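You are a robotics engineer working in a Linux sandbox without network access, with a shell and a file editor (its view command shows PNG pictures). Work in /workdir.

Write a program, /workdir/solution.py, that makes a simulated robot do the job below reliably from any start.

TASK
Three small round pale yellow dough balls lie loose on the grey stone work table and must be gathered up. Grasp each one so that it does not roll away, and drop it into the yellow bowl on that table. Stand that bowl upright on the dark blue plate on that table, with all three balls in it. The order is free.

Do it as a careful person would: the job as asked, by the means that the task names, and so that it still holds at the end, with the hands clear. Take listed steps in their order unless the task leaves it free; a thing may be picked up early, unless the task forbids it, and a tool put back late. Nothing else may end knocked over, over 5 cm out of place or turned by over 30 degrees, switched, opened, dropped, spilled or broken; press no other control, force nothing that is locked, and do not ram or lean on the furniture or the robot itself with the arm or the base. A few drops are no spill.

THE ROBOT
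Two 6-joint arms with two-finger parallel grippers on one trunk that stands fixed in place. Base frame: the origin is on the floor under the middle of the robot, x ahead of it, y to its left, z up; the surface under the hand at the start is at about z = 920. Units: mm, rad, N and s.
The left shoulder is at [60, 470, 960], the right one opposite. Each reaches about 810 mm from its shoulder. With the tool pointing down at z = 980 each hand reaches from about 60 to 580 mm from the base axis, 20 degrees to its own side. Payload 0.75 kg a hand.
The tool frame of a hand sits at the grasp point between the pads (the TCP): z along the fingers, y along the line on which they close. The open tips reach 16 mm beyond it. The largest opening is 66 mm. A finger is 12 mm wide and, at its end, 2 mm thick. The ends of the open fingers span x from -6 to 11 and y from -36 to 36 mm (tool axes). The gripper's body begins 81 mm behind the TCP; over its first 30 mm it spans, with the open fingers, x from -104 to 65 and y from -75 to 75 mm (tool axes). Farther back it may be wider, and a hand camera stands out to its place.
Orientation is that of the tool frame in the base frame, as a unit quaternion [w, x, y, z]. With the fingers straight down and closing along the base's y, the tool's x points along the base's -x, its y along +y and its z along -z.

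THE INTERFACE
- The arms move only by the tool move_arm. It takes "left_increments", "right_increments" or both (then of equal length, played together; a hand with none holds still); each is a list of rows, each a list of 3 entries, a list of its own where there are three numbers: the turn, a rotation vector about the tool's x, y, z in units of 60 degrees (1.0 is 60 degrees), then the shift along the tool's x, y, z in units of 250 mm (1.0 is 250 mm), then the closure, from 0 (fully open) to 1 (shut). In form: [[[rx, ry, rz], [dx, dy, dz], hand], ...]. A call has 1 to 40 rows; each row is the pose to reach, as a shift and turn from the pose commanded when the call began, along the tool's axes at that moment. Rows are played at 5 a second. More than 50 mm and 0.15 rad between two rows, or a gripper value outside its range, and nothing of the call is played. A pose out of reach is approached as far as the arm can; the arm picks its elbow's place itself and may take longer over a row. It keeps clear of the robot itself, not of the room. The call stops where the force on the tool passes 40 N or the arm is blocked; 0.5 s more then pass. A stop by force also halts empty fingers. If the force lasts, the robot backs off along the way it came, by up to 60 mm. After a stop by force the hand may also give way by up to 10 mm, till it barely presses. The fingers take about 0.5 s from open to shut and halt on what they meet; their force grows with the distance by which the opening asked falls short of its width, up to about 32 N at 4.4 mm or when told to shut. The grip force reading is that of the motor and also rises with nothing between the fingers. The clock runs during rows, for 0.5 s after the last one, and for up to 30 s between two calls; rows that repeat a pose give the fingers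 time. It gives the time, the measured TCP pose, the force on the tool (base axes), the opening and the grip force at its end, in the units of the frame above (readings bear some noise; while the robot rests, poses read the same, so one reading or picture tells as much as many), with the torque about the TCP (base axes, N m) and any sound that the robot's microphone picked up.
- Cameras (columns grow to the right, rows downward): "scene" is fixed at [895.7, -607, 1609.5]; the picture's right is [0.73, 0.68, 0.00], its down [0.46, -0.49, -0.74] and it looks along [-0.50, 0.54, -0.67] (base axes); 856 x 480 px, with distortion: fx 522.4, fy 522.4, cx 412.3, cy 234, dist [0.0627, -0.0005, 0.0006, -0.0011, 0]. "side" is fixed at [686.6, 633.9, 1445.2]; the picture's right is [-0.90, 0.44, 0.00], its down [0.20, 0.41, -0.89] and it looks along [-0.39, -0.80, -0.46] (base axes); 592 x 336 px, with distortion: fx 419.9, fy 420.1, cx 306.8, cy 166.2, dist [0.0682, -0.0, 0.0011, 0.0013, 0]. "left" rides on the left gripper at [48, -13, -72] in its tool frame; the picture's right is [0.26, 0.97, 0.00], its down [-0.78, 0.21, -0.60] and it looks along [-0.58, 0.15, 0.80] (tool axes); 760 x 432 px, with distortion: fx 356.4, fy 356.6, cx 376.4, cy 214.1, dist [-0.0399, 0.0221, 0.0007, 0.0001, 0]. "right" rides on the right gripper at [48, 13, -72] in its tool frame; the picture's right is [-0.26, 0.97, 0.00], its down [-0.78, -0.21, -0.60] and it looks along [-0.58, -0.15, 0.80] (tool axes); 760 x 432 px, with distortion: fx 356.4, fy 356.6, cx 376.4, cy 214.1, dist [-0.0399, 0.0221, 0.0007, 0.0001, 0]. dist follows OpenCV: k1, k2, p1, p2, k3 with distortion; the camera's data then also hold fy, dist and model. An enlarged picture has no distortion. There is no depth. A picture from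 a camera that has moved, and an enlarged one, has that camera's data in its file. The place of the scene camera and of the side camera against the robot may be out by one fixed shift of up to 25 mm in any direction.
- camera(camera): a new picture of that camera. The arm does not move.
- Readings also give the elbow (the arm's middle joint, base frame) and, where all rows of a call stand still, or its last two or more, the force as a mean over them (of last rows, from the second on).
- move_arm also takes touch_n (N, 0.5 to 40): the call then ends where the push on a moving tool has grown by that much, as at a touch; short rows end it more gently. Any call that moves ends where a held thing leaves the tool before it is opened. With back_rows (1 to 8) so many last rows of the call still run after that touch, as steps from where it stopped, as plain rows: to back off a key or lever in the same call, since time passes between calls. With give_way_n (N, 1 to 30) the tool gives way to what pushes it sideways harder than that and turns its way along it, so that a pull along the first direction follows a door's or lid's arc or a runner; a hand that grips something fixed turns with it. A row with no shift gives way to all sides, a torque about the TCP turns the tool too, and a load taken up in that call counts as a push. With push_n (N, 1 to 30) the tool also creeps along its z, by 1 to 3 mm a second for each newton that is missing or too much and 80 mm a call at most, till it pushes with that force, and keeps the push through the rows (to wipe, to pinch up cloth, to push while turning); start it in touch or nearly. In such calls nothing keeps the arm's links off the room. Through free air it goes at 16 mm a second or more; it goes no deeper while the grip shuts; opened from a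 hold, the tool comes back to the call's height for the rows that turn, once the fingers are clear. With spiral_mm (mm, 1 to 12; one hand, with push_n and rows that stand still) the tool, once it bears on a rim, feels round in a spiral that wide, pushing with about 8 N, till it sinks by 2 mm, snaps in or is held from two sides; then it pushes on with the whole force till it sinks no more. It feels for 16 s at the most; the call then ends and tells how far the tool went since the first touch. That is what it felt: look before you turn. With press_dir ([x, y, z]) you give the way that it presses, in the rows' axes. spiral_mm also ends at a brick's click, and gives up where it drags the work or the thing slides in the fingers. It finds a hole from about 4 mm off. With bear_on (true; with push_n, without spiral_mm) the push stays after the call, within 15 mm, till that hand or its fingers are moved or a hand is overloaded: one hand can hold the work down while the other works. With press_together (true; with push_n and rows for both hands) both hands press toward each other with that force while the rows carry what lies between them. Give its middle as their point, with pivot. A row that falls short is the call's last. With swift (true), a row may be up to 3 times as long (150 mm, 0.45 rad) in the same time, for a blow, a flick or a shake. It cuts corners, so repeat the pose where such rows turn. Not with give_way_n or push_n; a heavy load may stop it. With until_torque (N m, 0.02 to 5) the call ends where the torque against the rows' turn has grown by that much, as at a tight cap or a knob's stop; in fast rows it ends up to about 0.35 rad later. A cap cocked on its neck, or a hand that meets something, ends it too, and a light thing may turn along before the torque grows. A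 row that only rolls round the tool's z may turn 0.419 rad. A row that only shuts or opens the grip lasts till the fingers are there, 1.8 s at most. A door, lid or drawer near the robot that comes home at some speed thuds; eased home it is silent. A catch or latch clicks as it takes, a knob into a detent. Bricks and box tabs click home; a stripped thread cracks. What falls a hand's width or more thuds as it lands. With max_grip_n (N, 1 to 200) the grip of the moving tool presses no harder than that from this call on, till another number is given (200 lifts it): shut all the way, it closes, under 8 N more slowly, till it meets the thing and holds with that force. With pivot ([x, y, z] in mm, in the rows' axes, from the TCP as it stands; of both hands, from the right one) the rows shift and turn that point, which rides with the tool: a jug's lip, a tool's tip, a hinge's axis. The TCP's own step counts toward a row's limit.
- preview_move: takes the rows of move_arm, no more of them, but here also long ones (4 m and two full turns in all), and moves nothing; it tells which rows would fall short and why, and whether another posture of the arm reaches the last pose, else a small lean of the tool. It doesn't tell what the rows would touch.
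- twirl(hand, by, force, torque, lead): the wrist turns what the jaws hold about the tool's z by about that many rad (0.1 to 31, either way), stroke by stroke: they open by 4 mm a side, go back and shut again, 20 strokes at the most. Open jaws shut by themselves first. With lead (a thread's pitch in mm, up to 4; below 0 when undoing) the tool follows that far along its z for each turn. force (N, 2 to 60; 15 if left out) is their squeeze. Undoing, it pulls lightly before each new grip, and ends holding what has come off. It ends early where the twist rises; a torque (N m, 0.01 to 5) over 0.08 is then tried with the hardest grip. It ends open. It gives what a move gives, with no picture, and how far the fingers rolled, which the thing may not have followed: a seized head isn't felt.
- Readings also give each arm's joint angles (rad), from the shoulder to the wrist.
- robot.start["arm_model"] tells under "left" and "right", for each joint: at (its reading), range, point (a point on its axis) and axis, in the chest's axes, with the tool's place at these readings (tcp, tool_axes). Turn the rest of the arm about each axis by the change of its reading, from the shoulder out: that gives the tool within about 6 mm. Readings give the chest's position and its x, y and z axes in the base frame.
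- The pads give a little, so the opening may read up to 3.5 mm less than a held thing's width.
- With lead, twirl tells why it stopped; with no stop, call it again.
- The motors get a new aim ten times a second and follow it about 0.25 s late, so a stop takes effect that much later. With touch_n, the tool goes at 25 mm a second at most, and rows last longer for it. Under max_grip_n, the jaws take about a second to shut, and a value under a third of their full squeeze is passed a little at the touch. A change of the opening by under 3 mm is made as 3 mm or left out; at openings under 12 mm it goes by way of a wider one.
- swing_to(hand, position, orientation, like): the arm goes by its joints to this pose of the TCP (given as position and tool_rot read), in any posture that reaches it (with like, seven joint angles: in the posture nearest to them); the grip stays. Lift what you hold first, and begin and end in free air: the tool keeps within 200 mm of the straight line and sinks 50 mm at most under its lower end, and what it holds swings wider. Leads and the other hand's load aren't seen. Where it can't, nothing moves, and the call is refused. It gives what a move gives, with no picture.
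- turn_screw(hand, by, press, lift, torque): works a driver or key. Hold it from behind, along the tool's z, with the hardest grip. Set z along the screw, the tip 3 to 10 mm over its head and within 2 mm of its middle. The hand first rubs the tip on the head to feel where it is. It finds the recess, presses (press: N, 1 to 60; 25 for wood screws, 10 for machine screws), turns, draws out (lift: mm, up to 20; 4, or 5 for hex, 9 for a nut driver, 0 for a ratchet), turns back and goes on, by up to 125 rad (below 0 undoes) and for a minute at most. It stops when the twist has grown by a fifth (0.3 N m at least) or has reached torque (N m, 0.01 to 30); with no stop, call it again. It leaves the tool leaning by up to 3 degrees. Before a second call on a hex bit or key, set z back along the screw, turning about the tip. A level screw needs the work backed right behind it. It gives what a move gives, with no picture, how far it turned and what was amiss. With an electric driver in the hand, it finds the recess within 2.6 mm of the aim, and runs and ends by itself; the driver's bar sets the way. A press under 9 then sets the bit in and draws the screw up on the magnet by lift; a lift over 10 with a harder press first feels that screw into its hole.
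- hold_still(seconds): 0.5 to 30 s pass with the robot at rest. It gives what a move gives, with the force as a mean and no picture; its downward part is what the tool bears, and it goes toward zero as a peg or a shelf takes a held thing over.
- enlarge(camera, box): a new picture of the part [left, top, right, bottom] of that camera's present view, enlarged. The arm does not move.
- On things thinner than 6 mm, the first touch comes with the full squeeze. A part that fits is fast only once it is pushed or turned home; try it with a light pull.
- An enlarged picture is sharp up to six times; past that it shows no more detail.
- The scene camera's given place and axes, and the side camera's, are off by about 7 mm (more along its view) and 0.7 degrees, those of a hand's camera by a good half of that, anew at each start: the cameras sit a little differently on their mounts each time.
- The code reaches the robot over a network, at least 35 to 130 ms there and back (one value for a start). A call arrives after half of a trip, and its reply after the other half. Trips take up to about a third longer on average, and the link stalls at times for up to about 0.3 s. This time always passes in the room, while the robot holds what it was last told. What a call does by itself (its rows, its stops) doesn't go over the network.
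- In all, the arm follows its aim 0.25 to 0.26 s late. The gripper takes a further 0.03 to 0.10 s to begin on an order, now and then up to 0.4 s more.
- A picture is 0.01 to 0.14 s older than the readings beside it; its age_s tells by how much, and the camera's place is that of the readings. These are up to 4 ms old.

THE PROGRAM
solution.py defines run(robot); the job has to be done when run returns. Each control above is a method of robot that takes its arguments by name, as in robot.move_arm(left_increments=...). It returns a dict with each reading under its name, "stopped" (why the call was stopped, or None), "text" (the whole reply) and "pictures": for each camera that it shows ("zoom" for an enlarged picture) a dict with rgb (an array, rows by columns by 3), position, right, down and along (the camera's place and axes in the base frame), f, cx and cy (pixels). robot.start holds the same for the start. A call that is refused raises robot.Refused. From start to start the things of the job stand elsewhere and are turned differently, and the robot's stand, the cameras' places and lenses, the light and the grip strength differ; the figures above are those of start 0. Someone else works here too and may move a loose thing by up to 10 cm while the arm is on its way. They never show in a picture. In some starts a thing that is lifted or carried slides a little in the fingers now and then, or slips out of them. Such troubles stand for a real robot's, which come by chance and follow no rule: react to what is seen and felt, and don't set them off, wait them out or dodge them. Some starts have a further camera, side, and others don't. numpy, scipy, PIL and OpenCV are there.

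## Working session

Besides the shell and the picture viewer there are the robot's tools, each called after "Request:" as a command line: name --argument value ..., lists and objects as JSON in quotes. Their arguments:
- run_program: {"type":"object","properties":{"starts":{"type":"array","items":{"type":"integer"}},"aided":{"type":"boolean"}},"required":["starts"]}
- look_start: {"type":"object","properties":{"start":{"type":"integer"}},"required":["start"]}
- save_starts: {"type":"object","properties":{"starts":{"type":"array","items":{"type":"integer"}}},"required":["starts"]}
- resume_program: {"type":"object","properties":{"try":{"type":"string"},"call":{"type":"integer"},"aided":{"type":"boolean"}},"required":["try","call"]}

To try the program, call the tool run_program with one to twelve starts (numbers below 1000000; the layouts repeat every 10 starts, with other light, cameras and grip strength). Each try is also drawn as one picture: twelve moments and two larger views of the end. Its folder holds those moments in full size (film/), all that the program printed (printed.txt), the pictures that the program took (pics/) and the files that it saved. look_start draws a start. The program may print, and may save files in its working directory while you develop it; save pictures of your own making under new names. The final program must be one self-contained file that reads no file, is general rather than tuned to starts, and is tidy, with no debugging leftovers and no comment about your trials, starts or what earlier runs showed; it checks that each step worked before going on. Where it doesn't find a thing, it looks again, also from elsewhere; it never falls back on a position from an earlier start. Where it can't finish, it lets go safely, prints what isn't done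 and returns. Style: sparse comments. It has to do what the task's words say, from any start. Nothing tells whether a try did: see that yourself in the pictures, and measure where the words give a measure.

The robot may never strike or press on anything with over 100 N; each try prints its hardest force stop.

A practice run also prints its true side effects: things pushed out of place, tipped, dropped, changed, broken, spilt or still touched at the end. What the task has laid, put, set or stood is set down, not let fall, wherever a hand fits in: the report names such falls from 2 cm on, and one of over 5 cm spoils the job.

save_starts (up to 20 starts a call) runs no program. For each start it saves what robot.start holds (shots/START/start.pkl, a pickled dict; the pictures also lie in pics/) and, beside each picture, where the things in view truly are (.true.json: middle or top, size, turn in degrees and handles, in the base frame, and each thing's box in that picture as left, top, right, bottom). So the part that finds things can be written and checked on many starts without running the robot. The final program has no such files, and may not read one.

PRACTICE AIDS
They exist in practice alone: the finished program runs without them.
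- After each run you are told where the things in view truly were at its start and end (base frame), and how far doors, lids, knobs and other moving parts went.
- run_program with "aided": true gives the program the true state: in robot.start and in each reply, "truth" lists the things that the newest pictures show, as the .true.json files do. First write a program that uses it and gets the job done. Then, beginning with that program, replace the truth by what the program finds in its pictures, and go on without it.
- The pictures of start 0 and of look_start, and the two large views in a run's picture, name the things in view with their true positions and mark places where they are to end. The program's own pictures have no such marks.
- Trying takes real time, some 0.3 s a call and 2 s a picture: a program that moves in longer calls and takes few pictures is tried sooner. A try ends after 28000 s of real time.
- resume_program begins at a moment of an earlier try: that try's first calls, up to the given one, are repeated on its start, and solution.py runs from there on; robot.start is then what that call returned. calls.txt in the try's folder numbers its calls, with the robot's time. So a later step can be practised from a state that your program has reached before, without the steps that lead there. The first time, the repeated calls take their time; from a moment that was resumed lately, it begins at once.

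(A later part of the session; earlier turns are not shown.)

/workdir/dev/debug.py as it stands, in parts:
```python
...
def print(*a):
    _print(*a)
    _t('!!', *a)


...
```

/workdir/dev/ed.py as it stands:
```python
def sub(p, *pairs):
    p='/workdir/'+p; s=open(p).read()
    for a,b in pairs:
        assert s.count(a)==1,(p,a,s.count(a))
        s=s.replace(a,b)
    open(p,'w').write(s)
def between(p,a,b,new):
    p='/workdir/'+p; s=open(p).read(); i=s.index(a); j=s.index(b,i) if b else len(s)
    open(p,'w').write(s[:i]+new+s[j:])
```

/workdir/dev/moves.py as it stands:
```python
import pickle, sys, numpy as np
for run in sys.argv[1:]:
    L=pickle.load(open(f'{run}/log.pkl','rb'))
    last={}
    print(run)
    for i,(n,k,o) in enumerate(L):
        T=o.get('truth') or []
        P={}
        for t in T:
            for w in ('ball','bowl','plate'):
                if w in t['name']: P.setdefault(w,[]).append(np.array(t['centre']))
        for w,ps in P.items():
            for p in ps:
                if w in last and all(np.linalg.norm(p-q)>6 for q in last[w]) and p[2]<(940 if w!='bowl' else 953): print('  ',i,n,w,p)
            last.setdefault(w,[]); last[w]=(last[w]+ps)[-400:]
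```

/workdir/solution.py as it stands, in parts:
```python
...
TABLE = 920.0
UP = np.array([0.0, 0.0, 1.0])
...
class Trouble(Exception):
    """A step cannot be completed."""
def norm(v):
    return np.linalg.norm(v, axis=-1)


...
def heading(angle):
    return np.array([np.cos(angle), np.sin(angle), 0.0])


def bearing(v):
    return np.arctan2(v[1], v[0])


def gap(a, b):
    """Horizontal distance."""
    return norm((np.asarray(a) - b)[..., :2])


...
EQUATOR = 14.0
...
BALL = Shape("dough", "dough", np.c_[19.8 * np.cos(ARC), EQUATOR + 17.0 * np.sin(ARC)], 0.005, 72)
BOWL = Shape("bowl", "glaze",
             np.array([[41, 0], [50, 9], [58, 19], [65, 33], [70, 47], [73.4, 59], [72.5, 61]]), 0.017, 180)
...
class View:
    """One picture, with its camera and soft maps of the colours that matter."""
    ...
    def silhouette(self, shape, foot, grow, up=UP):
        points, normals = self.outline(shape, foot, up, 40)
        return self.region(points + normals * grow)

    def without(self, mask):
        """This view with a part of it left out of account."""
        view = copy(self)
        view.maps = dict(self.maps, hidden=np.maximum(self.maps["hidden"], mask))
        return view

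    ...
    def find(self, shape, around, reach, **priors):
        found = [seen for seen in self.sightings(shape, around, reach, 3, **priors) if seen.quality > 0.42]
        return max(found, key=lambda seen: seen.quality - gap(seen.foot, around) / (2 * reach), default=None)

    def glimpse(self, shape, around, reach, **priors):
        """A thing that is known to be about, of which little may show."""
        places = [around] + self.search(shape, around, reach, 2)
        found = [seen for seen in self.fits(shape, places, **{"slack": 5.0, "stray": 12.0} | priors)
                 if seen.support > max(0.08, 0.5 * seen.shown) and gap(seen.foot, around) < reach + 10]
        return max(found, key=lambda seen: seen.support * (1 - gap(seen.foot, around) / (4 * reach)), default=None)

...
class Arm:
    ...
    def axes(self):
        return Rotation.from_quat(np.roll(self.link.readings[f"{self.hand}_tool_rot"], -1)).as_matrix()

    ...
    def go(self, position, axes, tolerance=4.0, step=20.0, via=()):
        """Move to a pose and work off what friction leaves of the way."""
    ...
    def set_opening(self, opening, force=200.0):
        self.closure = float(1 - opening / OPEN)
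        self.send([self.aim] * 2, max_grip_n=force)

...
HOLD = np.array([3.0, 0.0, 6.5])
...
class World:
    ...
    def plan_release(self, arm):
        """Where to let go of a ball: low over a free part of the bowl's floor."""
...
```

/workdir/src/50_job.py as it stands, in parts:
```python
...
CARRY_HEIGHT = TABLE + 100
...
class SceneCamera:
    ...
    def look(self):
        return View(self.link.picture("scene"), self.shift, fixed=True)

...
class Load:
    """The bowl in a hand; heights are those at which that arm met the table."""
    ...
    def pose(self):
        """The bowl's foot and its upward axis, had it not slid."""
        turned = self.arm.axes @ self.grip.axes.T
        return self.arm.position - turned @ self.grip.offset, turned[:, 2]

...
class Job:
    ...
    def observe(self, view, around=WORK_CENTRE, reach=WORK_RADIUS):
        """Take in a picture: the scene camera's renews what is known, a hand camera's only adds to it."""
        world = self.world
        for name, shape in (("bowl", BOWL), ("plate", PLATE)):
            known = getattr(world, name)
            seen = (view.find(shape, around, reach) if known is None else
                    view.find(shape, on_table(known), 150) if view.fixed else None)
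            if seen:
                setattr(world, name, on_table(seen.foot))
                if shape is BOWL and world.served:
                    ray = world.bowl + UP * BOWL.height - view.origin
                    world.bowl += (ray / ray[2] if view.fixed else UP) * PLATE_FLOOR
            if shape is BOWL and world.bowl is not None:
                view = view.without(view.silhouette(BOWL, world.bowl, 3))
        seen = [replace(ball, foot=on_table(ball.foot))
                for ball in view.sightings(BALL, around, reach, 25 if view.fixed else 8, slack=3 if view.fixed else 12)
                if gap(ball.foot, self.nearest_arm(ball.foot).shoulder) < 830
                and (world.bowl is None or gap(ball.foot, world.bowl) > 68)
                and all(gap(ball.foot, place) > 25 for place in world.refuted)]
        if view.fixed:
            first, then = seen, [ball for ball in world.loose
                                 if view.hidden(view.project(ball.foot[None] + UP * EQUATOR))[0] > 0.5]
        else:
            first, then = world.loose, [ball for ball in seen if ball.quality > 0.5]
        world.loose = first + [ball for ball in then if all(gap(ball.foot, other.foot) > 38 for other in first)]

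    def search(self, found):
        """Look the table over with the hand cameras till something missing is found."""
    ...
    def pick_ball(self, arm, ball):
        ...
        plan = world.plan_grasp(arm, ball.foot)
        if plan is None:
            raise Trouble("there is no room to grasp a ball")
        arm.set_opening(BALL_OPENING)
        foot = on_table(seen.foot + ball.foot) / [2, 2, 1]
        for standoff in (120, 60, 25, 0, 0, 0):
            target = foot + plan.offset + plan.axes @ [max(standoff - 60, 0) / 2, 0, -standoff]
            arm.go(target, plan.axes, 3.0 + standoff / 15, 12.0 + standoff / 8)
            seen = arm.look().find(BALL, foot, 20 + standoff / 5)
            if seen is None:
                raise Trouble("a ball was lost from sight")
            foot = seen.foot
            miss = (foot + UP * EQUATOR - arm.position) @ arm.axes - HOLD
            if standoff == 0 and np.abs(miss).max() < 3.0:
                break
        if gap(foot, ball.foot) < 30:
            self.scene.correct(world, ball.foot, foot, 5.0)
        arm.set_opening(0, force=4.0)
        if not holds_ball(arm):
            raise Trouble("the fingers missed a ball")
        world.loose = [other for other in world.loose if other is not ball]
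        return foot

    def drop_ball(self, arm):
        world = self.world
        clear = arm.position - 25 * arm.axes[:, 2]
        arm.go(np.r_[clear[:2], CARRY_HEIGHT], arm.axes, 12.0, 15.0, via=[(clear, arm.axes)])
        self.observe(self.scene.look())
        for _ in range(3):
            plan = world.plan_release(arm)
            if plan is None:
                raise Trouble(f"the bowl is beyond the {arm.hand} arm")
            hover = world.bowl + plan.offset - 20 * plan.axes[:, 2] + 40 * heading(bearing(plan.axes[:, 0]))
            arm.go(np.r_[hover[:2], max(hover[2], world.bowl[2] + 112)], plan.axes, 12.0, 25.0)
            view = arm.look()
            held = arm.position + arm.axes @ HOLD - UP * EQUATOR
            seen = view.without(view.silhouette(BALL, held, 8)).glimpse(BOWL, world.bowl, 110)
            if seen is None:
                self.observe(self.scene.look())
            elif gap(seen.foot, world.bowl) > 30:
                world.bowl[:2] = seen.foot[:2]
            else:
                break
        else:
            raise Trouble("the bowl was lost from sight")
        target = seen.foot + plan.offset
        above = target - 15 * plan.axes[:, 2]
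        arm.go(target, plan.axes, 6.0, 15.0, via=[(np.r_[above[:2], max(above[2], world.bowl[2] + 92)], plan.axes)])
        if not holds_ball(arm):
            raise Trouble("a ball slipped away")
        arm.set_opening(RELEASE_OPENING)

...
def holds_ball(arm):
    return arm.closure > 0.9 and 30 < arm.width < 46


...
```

View /workdir/dev/z.png

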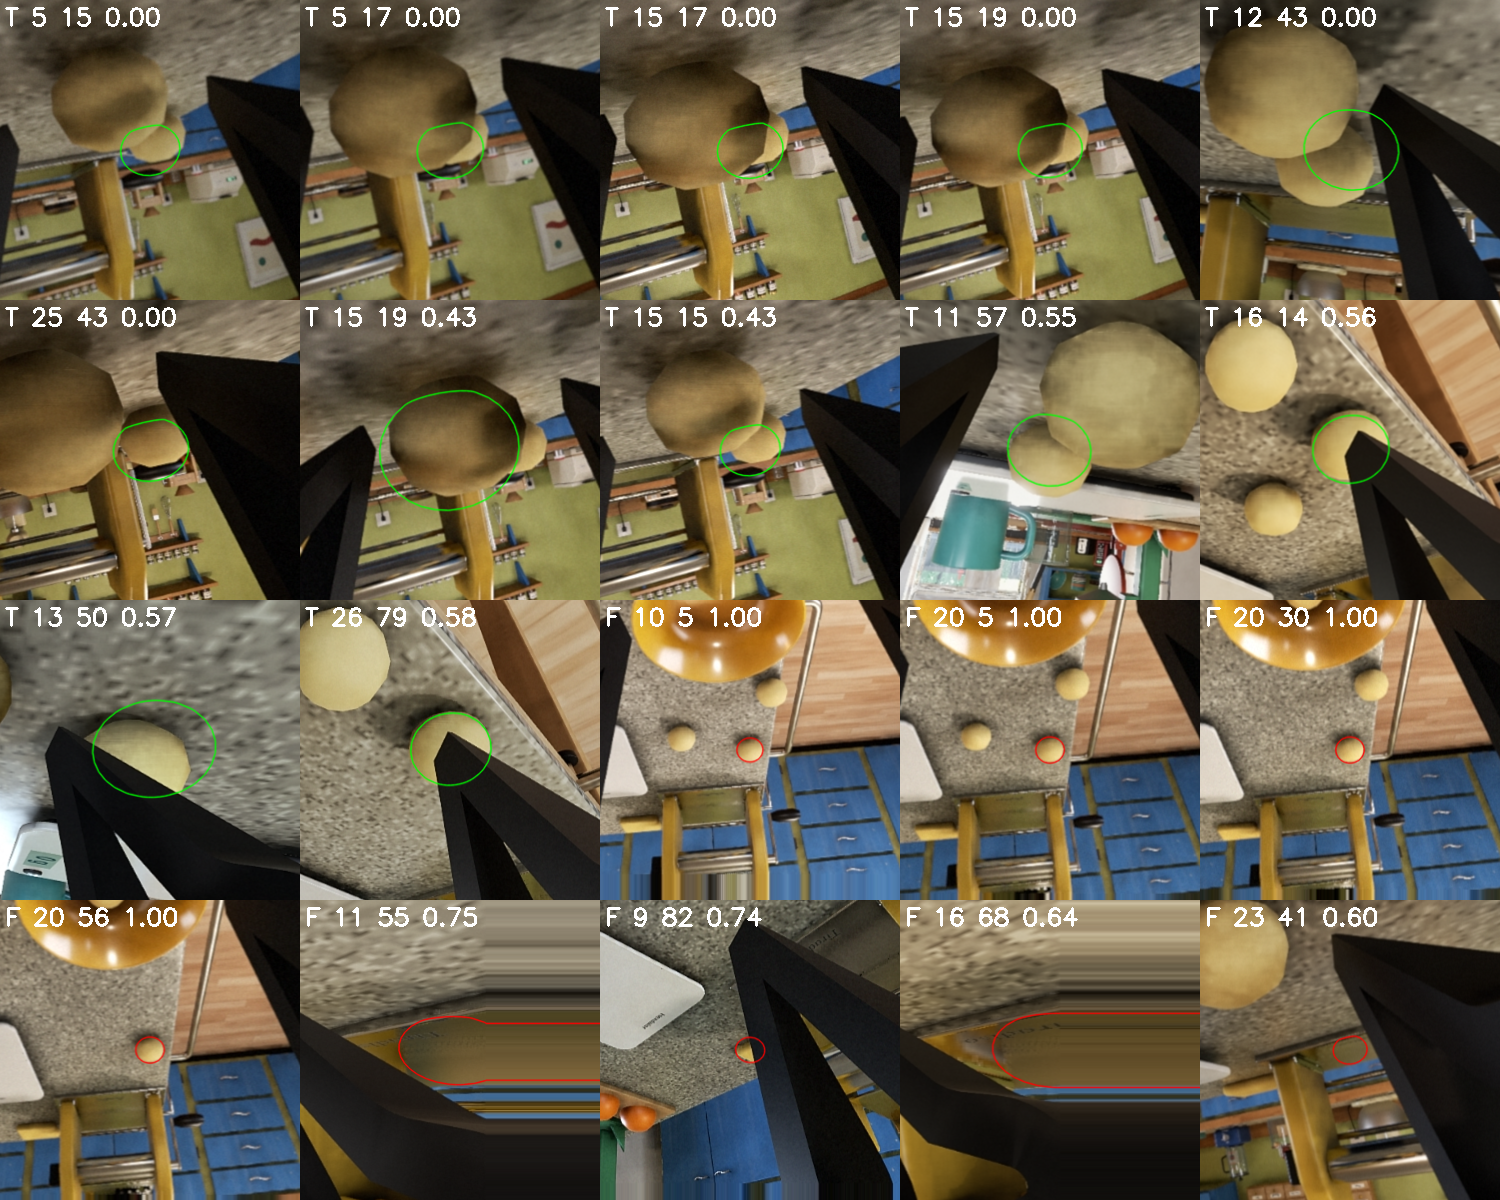

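```bash
cd /workdir/dev && python3 - <<'EOF'
from ed import *
sub('src/50_job.py',
("""            seen = arm.look().find(BALL, foot, 20 + standoff / 5)
""","""            view = arm.look()
            seen = view.find(BALL, foot, 20 + standoff / 5) or view.glimpse(BALL, foot, 12)
"""),
("""        world.loose = first + [ball for ball in then if all(gap(ball.foot, other.foot) > 38 for other in first)]
""","""        world.loose = first + [ball for ball in then if all(
            gap(ball.foot, other.foot) > max(38, gap(ball.foot, around) / 4) for other in first)]
"""))
between('src/50_job.py',"    def drop_ball(self, arm):","        if not holds_ball(arm):\n            raise Trouble(\"a ball slipped away\")",
'''    def approach_bowl(self, arm):
        """Bring a ball over the bowl; gives the pose for letting go, or None if the bowl is not where expected."""
        world = self.world
        plan, expected = world.plan_release(arm), world.bowl.copy()
        if plan is None:
            raise Trouble(f"the bowl is beyond the {arm.hand} arm")
        hover = expected + plan.offset - 20 * plan.axes[:, 2] + 40 * heading(bearing(plan.axes[:, 0]))
        arm.go(np.r_[hover[:2], max(hover[2], expected[2] + 112)], plan.axes, 12.0, 25.0)
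        view = arm.look()
        held = arm.position + arm.axes @ HOLD - UP * EQUATOR
        seen = view.without(view.silhouette(BALL, held, 8)).glimpse(BOWL, expected, 110)
        if seen and gap(seen.foot, expected) > 30:
            world.bowl[:2] = seen.foot[:2]
            return None
        if seen:
            above = seen.foot + plan.offset - 15 * plan.axes[:, 2]
            arm.go(np.r_[above[:2], max(above[2], expected[2] + 92)], plan.axes, 12.0, 15.0)
        self.observe(self.scene.look())
        return (seen.foot + plan.offset, plan.axes) if seen and gap(world.bowl, expected) < 40 else None

    def drop_ball(self, arm):
        clear = arm.position - 25 * arm.axes[:, 2]
        arm.go(np.r_[clear[:2], CARRY_HEIGHT], arm.axes, 12.0, 15.0, via=[(clear, arm.axes)])
        self.observe(self.scene.look())
        for _ in range(3):
            if pose := self.approach_bowl(arm):
                break
        else:
            raise Trouble("the bowl was lost from sight")
        arm.go(*pose, 6.0, 15.0)
''')
EOF
cat > faults.py <<'EOF'


# ---- dev only: fault injection by layout
_PLATES = [(545, -284), (528, -277), (583, -143), (509, -170), (586, -308), (586, -224), (562, -180), (540, -243), (709, -138), (544, -103)]
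_F = {"fault": None, "left": 1}


def _fire(name):
    if _F["fault"] == name and _F["left"] > 0:
        _F["left"] -= 1
        print("FAULT", name)
        return True
    return False


def _drop(arm, opening):
    closure = arm.closure
    arm.set_opening(opening)
    arm.set_opening(0) if opening > 50 else None
    raise Trouble("injected drop")


_init = Job.__init__
def _new_init(self, robot):
    p = [t["centre"][:2] for t in robot.start["truth"] if "plate" in t["name"]][0]
    _F["fault"] = FAULTS.get(int(np.argmin(norm(np.array(_PLATES) - p))))
    _init(self, robot)
Job.__init__ = _new_init

_approach = Job.approach_bowl
def _new_approach(self, arm):
    if _fire("ball_lift"):
        _drop(arm, 60)
    if _F["fault"] == "ball_mid" and len(self.world.inside) == 1 and _fire("ball_mid"):
        arm.go(np.r_[(arm.position + self.world.bowl)[:2] / 2, TABLE + 108], arm.axes)
        _drop(arm, 60)
    if _fire("handover"):
        raise Trouble("injected: bowl beyond")
    return _approach(self, arm)
Job.approach_bowl = _new_approach

_carry = Load.carry
def _new_carry(self, place, plan):
    d = gap(self.pose[0], place)
    for name, dist in (("bowl_rim", 85), ("bowl_rim2", 110), ("bowl_near", 55), ("bowl_table", 160)):
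        if d > 100 and _fire(name):
            _carry(self, place + heading(bearing(self.pose[0] - place)) * dist, plan)
            _drop(self.arm, 30)
    _carry(self, place, plan)
Load.carry = _new_carry

_set_down = Load.set_down
def _new_set_down(self, place, height, plan):
    if _fire("off_centre"):
        place = place + [-25, 35, 0]
    _set_down(self, place, height, plan)
Load.set_down = _new_set_down

_inspect = Load.inspect
def _new_inspect(self):
    out = _inspect(self)
    if _fire("slide"):
        self.sag = 8.0
    return out
Load.inspect = _new_inspect

_sightings = View.sightings
def _new_sightings(self, shape, *a, **k):
    if self.fixed and (_F["fault"] == "blind_balls" and shape is BALL or _F["fault"] == "blind_dishes" and shape is not BALL):
        return []
    return _sightings(self, shape, *a, **k)
View.sightings = _new_sightings
EOF
cat > mkf.sh <<'EOF'
#!/bin/bash
cd /workdir
cat src/*.py dev/debug.py dev/faults.py > solution.py; echo "FAULTS = $1" >> solution.py
python3 -c "import ast;ast.parse(open('solution.py').read())" && wc -l solution.py
EOF
chmod +x mkf.sh; ./mkf.sh "{0:'bowl_rim',1:'ball_lift',2:'handover',3:'off_centre',4:'slide',5:'bowl_rim2',6:'blind_balls',7:'ball_mid',8:'bowl_table',9:'blind_dishes'}"; cd ..; python3 dev/t1.py 0 40 scene | tail -12
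```

```text
1388 solution.py
37 scene  second bowl 0.54/0.90 off [  1. -10.] spread 9
38 scene  second bowl 0.42/0.92 off [-6.  8.] spread 6
good [0.5  0.53 0.61 0.8 ] {'bowl': array([0.76, 0.8 , 0.87, 0.95]), 'plate': array([0.66, 0.67, 0.72, 0.82])}
32
[[   0.66    9.    384.27   63.74]
 [   0.55   16.    368.47  -68.  ]
 [   0.55   12.    341.28   26.15]
 [   0.54    4.    440.77 -184.59]
 [   0.52    9.    351.44   16.18]
 [   0.52   26.    363.19  -80.99]
 [   0.52   31.    398.75 -144.93]
 [   0.51    2.    386.69   -0.56]]
```

Request:
run_program --starts '[30,31,32,33,34,35,36,37,38,39]' --aided true

```text
start 30: the program ran to its end; ended at 204 s after 142 calls; force stops 0; side effects: none; picture: runs/011_start30/film.png
truly, at the start (base frame, mm): masa ball middle [514.0, 135.0, 935.0], turned -22.0 degrees; egg bowl middle [336.0, -103.0, 950.0], turned -135.0 degrees; masa ball middle [400.0, 53.0, 935.0], turned -40.0 degrees; masa ball middle [552.0, 30.0, 935.0], turned 136.0 degrees; side plate middle [545.0, -284.0, 932.0], turned 161.0 degrees; pasta roller crank middle [630.0, 344.0, 972.0], turned to 0.0 degrees (shut 0.0, open 360.0)
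truly, at the end (base frame, mm): masa ball middle [516.0, -302.0, 949.0], turned -115.0 degrees; egg bowl middle [535.0, -286.0, 959.0], turned 178.0 degrees; masa ball middle [530.0, -253.0, 952.0], turned -147.0 degrees; masa ball middle [553.0, -284.0, 949.0], turned 100.0 degrees; side plate middle [545.0, -283.0, 932.0], turned 161.0 degrees
truly, parts that move: pasta roller crank turns from 0 (shut) to 360 (open) degrees: 0 at the start, 0 to 0 on the way, 0 at the end; kitchen scale tare button slides from 0 (shut) to 2 (open) mm: -0 at the start, -0 to -0 on the way, -0 at the end; front pasta roll turns from 0 (shut) to 360 (open) degrees: 0 at the start, 0 to 0 on the way, 0 at the end; pasta thickness dial turns from 0 (shut) to 180 (open) degrees: -0 at the start, -0 to -0 on the way, -0 at the end; back pasta roll turns from 0 (shut) to 360 (open) degrees: 0 at the start, 0 to 0 on the way, 0 at the end
FAULT bowl_rim
Looking again: injected drop.

start 31: the program ran to its end; ended at 199 s after 141 calls; force stops 0; side effects: none; picture: runs/011_start31/film.png
truly, at the start (base frame, mm): masa ball middle [559.0, 72.0, 935.0], turned 27.0 degrees; egg bowl middle [371.0, -138.0, 950.0], turned -135.0 degrees; masa ball middle [409.0, -18.0, 935.0], turned -125.0 degrees; masa ball middle [554.0, -27.0, 935.0], turned 91.0 degrees; side plate middle [528.0, -277.0, 932.0], turned 153.0 degrees; pasta roller crank middle [665.0, 309.0, 972.0], turned to 0.0 degrees (shut 0.0, open 360.0)
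truly, at the end (base frame, mm): masa ball middle [512.0, -254.0, 953.0], turned 23.0 degrees; egg bowl middle [528.0, -279.0, 959.0], turned -156.0 degrees; masa ball middle [507.0, -293.0, 949.0], turned -156.0 degrees; masa ball middle [545.0, -280.0, 949.0], turned 55.0 degrees; side plate middle [528.0, -277.0, 932.0], turned 153.0 degrees; pasta roller crank middle [665.0, 309.0, 972.0], turned to 0.0 degrees (shut 0.0, open 360.0)
truly, parts that move: pasta roller crank turns from 0 (shut) to 360 (open) degrees: 0 at the start, 0 to 0 on the way, 0 at the end; kitchen scale tare button slides from 0 (shut) to 2 (open) mm: -0 at the start, -0 to -0 on the way, -0 at the end; front pasta roll turns from 0 (shut) to 360 (open) degrees: 0 at the start, 0 to 0 on the way, 0 at the end; back pasta roll turns from 0 (shut) to 360 (open) degrees: 0 at the start, 0 to 0 on the way, 0 at the end; pasta thickness dial turns from 0 (shut) to 180 (open) degrees: -0 at the start, -0 to -0 on the way, -0 at the end
FAULT ball_lift
Looking again: injected drop.

start 32: the program ran to its end; ended at 219 s after 141 calls; force stops 0; side effects: none; picture: runs/011_start32/film.png
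truly, at the start (base frame, mm): masa ball middle [622.0, 228.0, 935.0], turned -29.0 degrees; egg bowl middle [359.0, 15.0, 950.0], turned 38.0 degrees; masa ball middle [474.0, 144.0, 935.0], turned -12.0 degrees; masa ball middle [583.0, 180.0, 935.0], turned 53.0 degrees; side plate middle [583.0, -143.0, 932.0], turned -33.0 degrees
truly, at the end (base frame, mm): masa ball middle [583.0, -119.0, 949.0], turned -121.0 degrees; egg bowl middle [579.0, -138.0, 959.0], turned 19.0 degrees; masa ball middle [547.0, -142.0, 952.0], turned -82.0 degrees; masa ball middle [590.0, -159.0, 949.0], turned -31.0 degrees; side plate middle [583.0, -143.0, 932.0], turned -33.0 degrees
truly, parts that move: pasta roller crank turns from 0 (shut) to 360 (open) degrees: 0 at the start, 0 to 0 on the way, 0 at the end; front pasta roll turns from 0 (shut) to 360 (open) degrees: 0 at the start, 0 to 0 on the way, 0 at the end; back pasta roll turns from 0 (shut) to 360 (open) degrees: 0 at the start, 0 to 0 on the way, 0 at the end; pasta thickness dial turns from 0 (shut) to 180 (open) degrees: -0 at the start, -0 to -0 on the way, -0 at the end; kitchen scale tare button slides from 0 (shut) to 2 (open) mm: -0 at the start, -0 to -0 on the way, -0 at the end
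FAULT handover
Looking again: injected: bowl beyond.

start 33: the program ran to its end; ended at 244 s after 174 calls; force stops 0; side effects: none; picture: runs/011_start33/film.png
truly, at the start (base frame, mm): masa ball middle [534.0, 26.0, 935.0], turned 112.0 degrees; egg bowl middle [333.0, -73.0, 950.0], turned 36.0 degrees; masa ball middle [453.0, 98.0, 935.0], turned 78.0 degrees; masa ball middle [463.0, 4.0, 935.0], turned -135.0 degrees; side plate middle [509.0, -170.0, 932.0], turned -135.0 degrees
truly, at the end (base frame, mm): masa ball middle [519.0, -155.0, 949.0], turned 82.0 degrees; egg bowl middle [511.0, -168.0, 959.0], turned -5.0 degrees; masa ball middle [511.0, -198.0, 949.0], turned 11.0 degrees; masa ball middle [479.0, -174.0, 952.0], turned -13.0 degrees; side plate middle [509.0, -169.0, 932.0], turned -136.0 degrees
truly, parts that move: pasta roller crank turns from 0 (shut) to 360 (open) degrees: 0 at the start, 0 to 0 on the way, 0 at the end; front pasta roll turns from 0 (shut) to 360 (open) degrees: 0 at the start, 0 to 0 on the way, 0 at the end; back pasta roll turns from 0 (shut) to 360 (open) degrees: 0 at the start, 0 to 0 on the way, 0 at the end; pasta thickness dial turns from 0 (shut) to 180 (open) degrees: -0 at the start, -0 to -0 on the way, -0 at the end; kitchen scale tare button slides from 0 (shut) to 2 (open) mm: -0 at the start, -0 to -0 on the way, -0 at the end
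FAULT off_centre
Looking again: the bowl slid in the fingers.

start 34: the program ran to its end; ended at 244 s after 171 calls; force stops 0; side effects: none; picture: runs/011_start34/film.png
truly, at the start (base frame, mm): masa ball middle [565.0, -5.0, 935.0], turned 126.0 degrees; egg bowl middle [416.0, -139.0, 950.0], turned 54.0 degrees; masa ball middle [477.0, -23.0, 935.0], turned 119.0 degrees; masa ball middle [623.0, -60.0, 935.0], turned 31.0 degrees; side plate middle [586.0, -308.0, 932.0], turned 165.0 degrees
truly, at the end (base frame, mm): masa ball middle [588.0, -343.0, 952.0], turned -80.0 degrees; egg bowl middle [588.0, -309.0, 959.0], turned 28.0 degrees; masa ball middle [563.0, -314.0, 949.0], turned 67.0 degrees; masa ball middle [600.0, -296.0, 949.0], turned 12.0 degrees; side plate middle [586.0, -308.0, 932.0], turned 165.0 degrees
truly, parts that move: kitchen scale tare button slides from 0 (shut) to 2 (open) mm: -0 at the start, -0 to -0 on the way, -0 at the end; front pasta roll turns from 0 (shut) to 360 (open) degrees: 0 at the start, 0 to 0 on the way, 0 at the end; back pasta roll turns from 0 (shut) to 360 (open) degrees: 0 at the start, 0 to 0 on the way, 0 at the end; pasta thickness dial turns from 0 (shut) to 180 (open) degrees: -0 at the start, -0 to -0 on the way, -0 at the end; pasta roller crank turns from 0 (shut) to 360 (open) degrees: 0 at the start, 0 to 0 on the way, 0 at the end
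Looking again: a ball slipped away.
FAULT slide
Looking again: the bowl slid in the fingers.

start 35: the program ran to its end; ended at 205 s after 142 calls; force stops 0; side effects: none; picture: runs/011_start35/film.png
truly, at the start (base frame, mm): masa ball middle [595.0, 144.0, 935.0], turned -60.0 degrees; egg bowl middle [390.0, -118.0, 950.0], turned -39.0 degrees; masa ball middle [473.0, 25.0, 935.0], turned 115.0 degrees; masa ball middle [570.0, 23.0, 935.0], turned 73.0 degrees; side plate middle [586.0, -224.0, 932.0], turned -42.0 degrees
truly, at the end (base frame, mm): masa ball middle [550.0, -214.0, 953.0], turned -148.0 degrees; egg bowl middle [583.0, -222.0, 959.0], turned -76.0 degrees; masa ball middle [578.0, -187.0, 954.0], turned -36.0 degrees; masa ball middle [585.0, -226.0, 949.0], turned 12.0 degrees; side plate middle [587.0, -224.0, 932.0], turned -42.0 degrees
truly, parts that move: kitchen scale tare button slides from 0 (shut) to 2 (open) mm: -0 at the start, -0 to -0 on the way, -0 at the end; front pasta roll turns from 0 (shut) to 360 (open) degrees: 0 at the start, 0 to 0 on the way, 0 at the end; pasta thickness dial turns from 0 (shut) to 180 (open) degrees: -0 at the start, -0 to -0 on the way, -0 at the end; back pasta roll turns from 0 (shut) to 360 (open) degrees: 0 at the start, 0 to 0 on the way, 0 at the end; pasta roller crank turns from 0 (shut) to 360 (open) degrees: 0 at the start, 0 to 0 on the way, 0 at the end
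FAULT bowl_rim2
Looking again: injected drop.

start 36: the program ran to its end; ended at 181 s after 120 calls; force stops 0; side effects: none; picture: runs/011_start36/film.png
truly, at the start (base frame, mm): masa ball middle [472.0, 99.0, 935.0], turned -40.0 degrees; egg bowl middle [356.0, -60.0, 950.0], turned -34.0 degrees; masa ball middle [521.0, 152.0, 935.0], turned -60.0 degrees; masa ball middle [586.0, 115.0, 935.0], turned 105.0 degrees; side plate middle [562.0, -180.0, 932.0], turned -70.0 degrees
truly, at the end (base frame, mm): masa ball middle [557.0, -154.0, 949.0], turned -74.0 degrees; egg bowl middle [562.0, -172.0, 959.0], turned -51.0 degrees; masa ball middle [568.0, -199.0, 949.0], turned -109.0 degrees; masa ball middle [531.0, -187.0, 954.0], turned 62.0 degrees; side plate middle [562.0, -180.0, 932.0], turned -70.0 degrees
truly, parts that move: pasta roller crank turns from 0 (shut) to 360 (open) degrees: 0 at the start, 0 to 0 on the way, 0 at the end; front pasta roll turns from 0 (shut) to 360 (open) degrees: 0 at the start, 0 to 0 on the way, 0 at the end; back pasta roll turns from 0 (shut) to 360 (open) degrees: 0 at the start, 0 to 0 on the way, 0 at the end; pasta thickness dial turns from 0 (shut) to 180 (open) degrees: -0 at the start, -0 to -0 on the way, -0 at the end; kitchen scale tare button slides from 0 (shut) to 2 (open) mm: -0 at the start, -0 to -0 on the way, -0 at the end

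start 37: the program ran to its end; ended at 262 s after 181 calls; force stops 0; side effects: masa ball on the floor; picture: runs/011_start37/film.png
truly, at the start (base frame, mm): masa ball middle [518.0, 115.0, 935.0], turned -153.0 degrees; egg bowl middle [322.0, -105.0, 950.0], turned 40.0 degrees; masa ball middle [388.0, -2.0, 935.0], turned 149.0 degrees; masa ball middle [418.0, 63.0, 935.0], turned -127.0 degrees; side plate middle [540.0, -243.0, 932.0], turned 0.0 degrees; pasta roller crank middle [630.0, 344.0, 972.0], turned to 0.0 degrees (shut 0.0, open 360.0); kitchen scale tare button middle [689.0, -139.0, 939.0], slid to -0.0 (shut 0.0, open 2.0)
truly, at the end (base frame, mm): masa ball middle [549.0, -271.0, 952.0], turned 107.0 degrees; egg bowl middle [548.0, -244.0, 959.0], turned 5.0 degrees; masa ball middle [567.0, -233.0, 949.0], turned 116.0 degrees; masa ball middle [767.0, -7.0, 19.0], turned -83.0 degrees; side plate middle [540.0, -243.0, 932.0], turned 0.0 degrees; pasta roller crank middle [630.0, 344.0, 972.0], turned to 0.0 degrees (shut 0.0, open 360.0)
truly, parts that move: pasta roller crank turns from 0 (shut) to 360 (open) degrees: 0 at the start, 0 to 0 on the way, 0 at the end; kitchen scale tare button slides from 0 (shut) to 2 (open) mm: -0 at the start, -0 to -0 on the way, -0 at the end; front pasta roll turns from 0 (shut) to 360 (open) degrees: 0 at the start, 0 to 0 on the way, 0 at the end; back pasta roll turns from 0 (shut) to 360 (open) degrees: 0 at the start, 0 to 0 on the way, 0 at the end; pasta thickness dial turns from 0 (shut) to 180 (open) degrees: -0 at the start, -0 to -0 on the way, -0 at the end
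Looking again: a ball was lost from sight.
FAULT ball_mid
Looking again: injected drop.
Looking again: a ball is not where it was seen.
Not done: only 2 of the 3 balls show in the bowl.

start 38: the program ran to its end; ended at 198 s after 140 calls; force stops 0; side effects: none; picture: runs/011_start38/film.png
truly, at the start (base frame, mm): masa ball middle [383.0, 114.0, 935.0], turned 126.0 degrees; egg bowl middle [381.0, -162.0, 950.0], turned -90.0 degrees; masa ball middle [352.0, 47.0, 935.0], turned 3.0 degrees; masa ball middle [472.0, 6.0, 935.0], turned 115.0 degrees; side plate middle [709.0, -138.0, 932.0], turned -77.0 degrees; back pasta roll middle [435.0, 338.0, 1032.0], turned to 0.0 degrees (shut 0.0, open 360.0); pasta roller crank middle [302.0, 338.0, 972.0], turned to 0.0 degrees (shut 0.0, open 360.0); front pasta roll middle [435.0, 305.0, 1032.0], turned to 0.0 degrees (shut 0.0, open 360.0); pasta thickness dial middle [536.0, 335.0, 1030.0], turned to -0.0 degrees (shut 0.0, open 180.0); pasta dough middle [590.0, 395.0, 928.0], turned 0.0 degrees
truly, at the end (base frame, mm): masa ball middle [701.0, -125.0, 952.0], turned 92.0 degrees; egg bowl middle [709.0, -149.0, 959.0], turned -119.0 degrees; masa ball middle [735.0, -159.0, 949.0], turned -22.0 degrees; masa ball middle [688.0, -163.0, 949.0], turned 102.0 degrees; side plate middle [709.0, -138.0, 932.0], turned -77.0 degrees; back pasta roll middle [435.0, 338.0, 1032.0], turned to 0.0 degrees (shut 0.0, open 360.0); pasta roller crank middle [302.0, 338.0, 972.0], turned to 0.0 degrees (shut 0.0, open 360.0); front pasta roll middle [435.0, 305.0, 1032.0], turned to 0.0 degrees (shut 0.0, open 360.0); pasta thickness dial middle [536.0, 335.0, 1030.0], turned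 to -0.0 degrees (shut 0.0, open 180.0); pasta dough middle [590.0, 395.0, 928.0], turned 0.0 degrees
truly, parts that move: back pasta roll turns from 0 (shut) to 360 (open) degrees: 0 at the start, 0 to 0 on the way, 0 at the end; pasta roller crank turns from 0 (shut) to 360 (open) degrees: 0 at the start, 0 to 0 on the way, 0 at the end; front pasta roll turns from 0 (shut) to 360 (open) degrees: 0 at the start, 0 to 0 on the way, 0 at the end; pasta thickness dial turns from 0 (shut) to 180 (open) degrees: -0 at the start, -0 to -0 on the way, -0 at the end; kitchen scale tare button slides from 0 (shut) to 2 (open) mm: -0 at the start, -0 to -0 on the way, -0 at the end
FAULT bowl_table
Looking again: injected drop.

start 39: the program ran to its end; ended at 175 s after 125 calls; force stops 0; side effects: none; picture: runs/011_start39/film.png
truly, at the start (base frame, mm): masa ball middle [612.0, 263.0, 935.0], turned -112.0 degrees; egg bowl middle [364.0, 53.0, 950.0], turned -133.0 degrees; masa ball middle [438.0, 148.0, 935.0], turned 20.0 degrees; masa ball middle [532.0, 248.0, 935.0], turned 26.0 degrees; side plate middle [544.0, -103.0, 932.0], turned 36.0 degrees
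truly, at the end (base frame, mm): masa ball middle [511.0, -76.0, 949.0], turned -151.0 degrees; egg bowl middle [531.0, -99.0, 959.0], turned -145.0 degrees; masa ball middle [551.0, -76.0, 952.0], turned -146.0 degrees; masa ball middle [539.0, -120.0, 949.0], turned 0.0 degrees; side plate middle [544.0, -103.0, 932.0], turned 35.0 degrees
truly, parts that move: pasta roller crank turns from 0 (shut) to 360 (open) degrees: 0 at the start, 0 to 0 on the way, 0 at the end; front pasta roll turns from 0 (shut) to 360 (open) degrees: 0 at the start, 0 to 0 on the way, 0 at the end; back pasta roll turns from 0 (shut) to 360 (open) degrees: 0 at the start, 0 to 0 on the way, 0 at the end; kitchen scale tare button slides from 0 (shut) to 2 (open) mm: -0 at the start, -0 to -0 on the way, -0 at the end
```

```bash
cd /workdir/dev && python3 moves.py ../runs/011_start3[47]; grep -B22 -A8 "slipped" ../runs/011_start34/trace.txt | cut -c1-200; echo; grep -B12 -A6 "FAULT" ../runs/011_start37/trace.txt | cut -c1-200
```

```text
../runs/011_start34
../runs/011_start37
   67 move_arm ball [459. 134. 781.]
   68 move_arm ball [767.  -7.  19.]
   #41 right go [472.5 -29.  965.9] miss [0.2 0.1 0.2] 0.3deg tilt 20 w 59.6 F [5.8 3.8 7.3]
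      #42 camera {'camera': 'right'}
      find hand ball [477.2 -22.5 921.4] d [ 1.  -0.5  0.2] q 0.76 sup 0.82 lean 1 err [0.2 0.5 1.4]
   #43 right go [477.5 -21.9 942.6] miss [-0.6  0.3 -2.9] 0.5deg tilt 20 w 59.6 F [3.9 3.3 6.3]
      #44 camera {'camera': 'right'}
      find hand ball [478.  -23.  920.6] d [ 0.8 -0.6 -0.8] q 1.00 sup 0.78 lean 1 err [ 1.  -0.   0.6]
   #45 right opening (0,) {'force': 4.0} -> 44.9 grip 3.3
== drop_ball after #45 t=67 right
   #46 right go [ 472.2  -28.1 1020. ] miss [ 2.1 -0.3  0.4] 0.2deg tilt 20 w 18.9 F [-10.1  -9.3  -4.1]
      #47 camera {'camera': 'scene'}
      find scene bowl [ 412.7 -140.   920. ] d [-0.1  0.7  0. ] q 1.00 sup 0.81 lean 2 err [-3.3 -1.   0. ]
      find scene plate [ 587.6 -313.   920. ] d [0. 0. 0.] q 0.84 sup 0.82 lean 3 err [ 1.6 -5.   0. ]
      loose [476.8 -23.7] q0.91 [565.5  -3. ] q0.81 [733.3 383.1] q0.47 [751.6 171.4] q0.35 inside [ 4. 16.] shift [-8.8 -8.1 -0. ]
   #48 right go [ 367.7 -182.2 1032. ] miss [-2.7 -0.   1.5] 0.6deg tilt 10 w 0.0 F [12.8 12.3  3.6]
      #49 camera {'camera': 'right'}
      glimpse hand bowl [ 412.7 -139.1  921.4] d [0.  1.  1.4] q 0.87 sup 0.54 lean 1 err [-3.3 -0.1  1.4]
   #50 right go [ 397.5 -153.3 1012. ] miss [0.6 0.2 0. ] 0.4deg tilt 10 w 0.0 F [-13.6 -11.6  -7.6]
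      #51 camera {'camera': 'scene'}
      find scene bowl [ 414.3 -140.2  920. ] d [ 1.6 -0.2  0. ] q 1.00 sup 0.76 lean 2 err [-1.7 -1.2  0. ]
      find scene plate [ 587.7 -313.   920. ] d [ 0.1 -0.1  0. ] q 0.84 sup 0.82 lean 3 err [ 1.7 -5.   0. ]
      loose [475.5 -22.6] q0.96 [565.3  -2.4] q0.76 [732.9 383.6] q0.47 [710.6 363.4] q0.32 inside [ 4. 16.] shift [-8.8 -8.1 -0. ]
   #52 right go [ 399.4 -151.5  984.3] miss [ 1.2 -1.4  0. ] 0.2deg tilt 10 w 0.0 F [2.5 2.4 6.4]
!! Looking again: a ball slipped away.
== let_go after #52 t=77
   #53 right opening (30.0,) {} -> 29.9 grip 0.1
   #55 right opening (66.0,) {} -> 66.0 grip 0.0
== survey after #55 t=82
   #56 right go [ 310.2 -470.  1160. ] miss [-2.1 -0.6  1.6] 0.7deg tilt 10 w 66.0 F [11.2  1.3  9.4]
      #57 camera {'camera': 'scene'}
      find scene bowl [ 412.8 -140.7  920. ] d [-1.5 -0.5  0. ] q 1.00 sup 0.82 lean 2 err [-3.2 -1.7  0. ]
      find scene plate [ 587.7 -313.   920. ] d [ 0. -0.  0.] q 0.84 sup 0.81 lean 3 err [ 1.7 -5.   0. ]

      #60 camera {'camera': 'right'}
      find hand ball [418.7  62.3 922.5] d [ 0.3  0.  -0.7] q 1.00 sup 0.96 lean 1 err [ 0.7 -0.7  2.5]
   #61 right go [418.4  61.5 943.6] miss [ 2.1 -1.  -0.3] 0.2deg tilt 32 w 59.8 F [-13.2 -18.6  -1.2]
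      #62 camera {'camera': 'right'}
      find hand ball [418.8  62.8 922.3] d [ 0.2  0.4 -0.2] q 0.99 sup 0.83 lean 1 err [ 0.8 -0.2  2.3]
   #63 right opening (0,) {'force': 4.0} -> 37.8 grip 4.4
== drop_ball after #63 t=86 right
   #64 right go [ 416.7   50.  1020. ] miss [-0.9  0.   0.4] 0.2deg tilt 32 w 37.4 F [-15.9 -20.3  -8.1]
      #65 camera {'camera': 'scene'}
      find scene bowl [ 312.3 -108.2  920. ] d [0.  0.2 0. ] q 0.89 sup 0.67 lean 2 err [-9.7 -3.2  0. ]
      find scene plate [ 544.  -248.7  920. ] d [0.  0.1 0. ] q 0.88 sup 0.69 lean 3 err [ 4.  -5.7  0. ]
      loose [520.7 117.8] q0.82 [331.4  80.3] q0.74 inside [10. 20.] shift [-3.7  5.1 -0.1]
!! FAULT ball_mid
   #66 right go [ 364.1  -29.1 1028. ] miss [-1.2  1.1  0. ] 0.1deg tilt 32 w 37.4 F [11.5 17.7  4. ]
   #67 right opening (60,) {} -> 59.8 grip 0.1
      #68 TEXT clock: 93.4 | left_position: [307.7, 470.6, 1162.3] | left_tool_rot: [0.092, -0.001, 0.996, 0.0] | left_force: [2.0, 0.7, 0.2] | left_mean force: [0.93, -0.22, 0.34] | left_torque: [0.0
   #68 right opening (0,) {} -> 0.0 grip 24.1
!! Looking again: injected drop.
== let_go after #68 t=93
```

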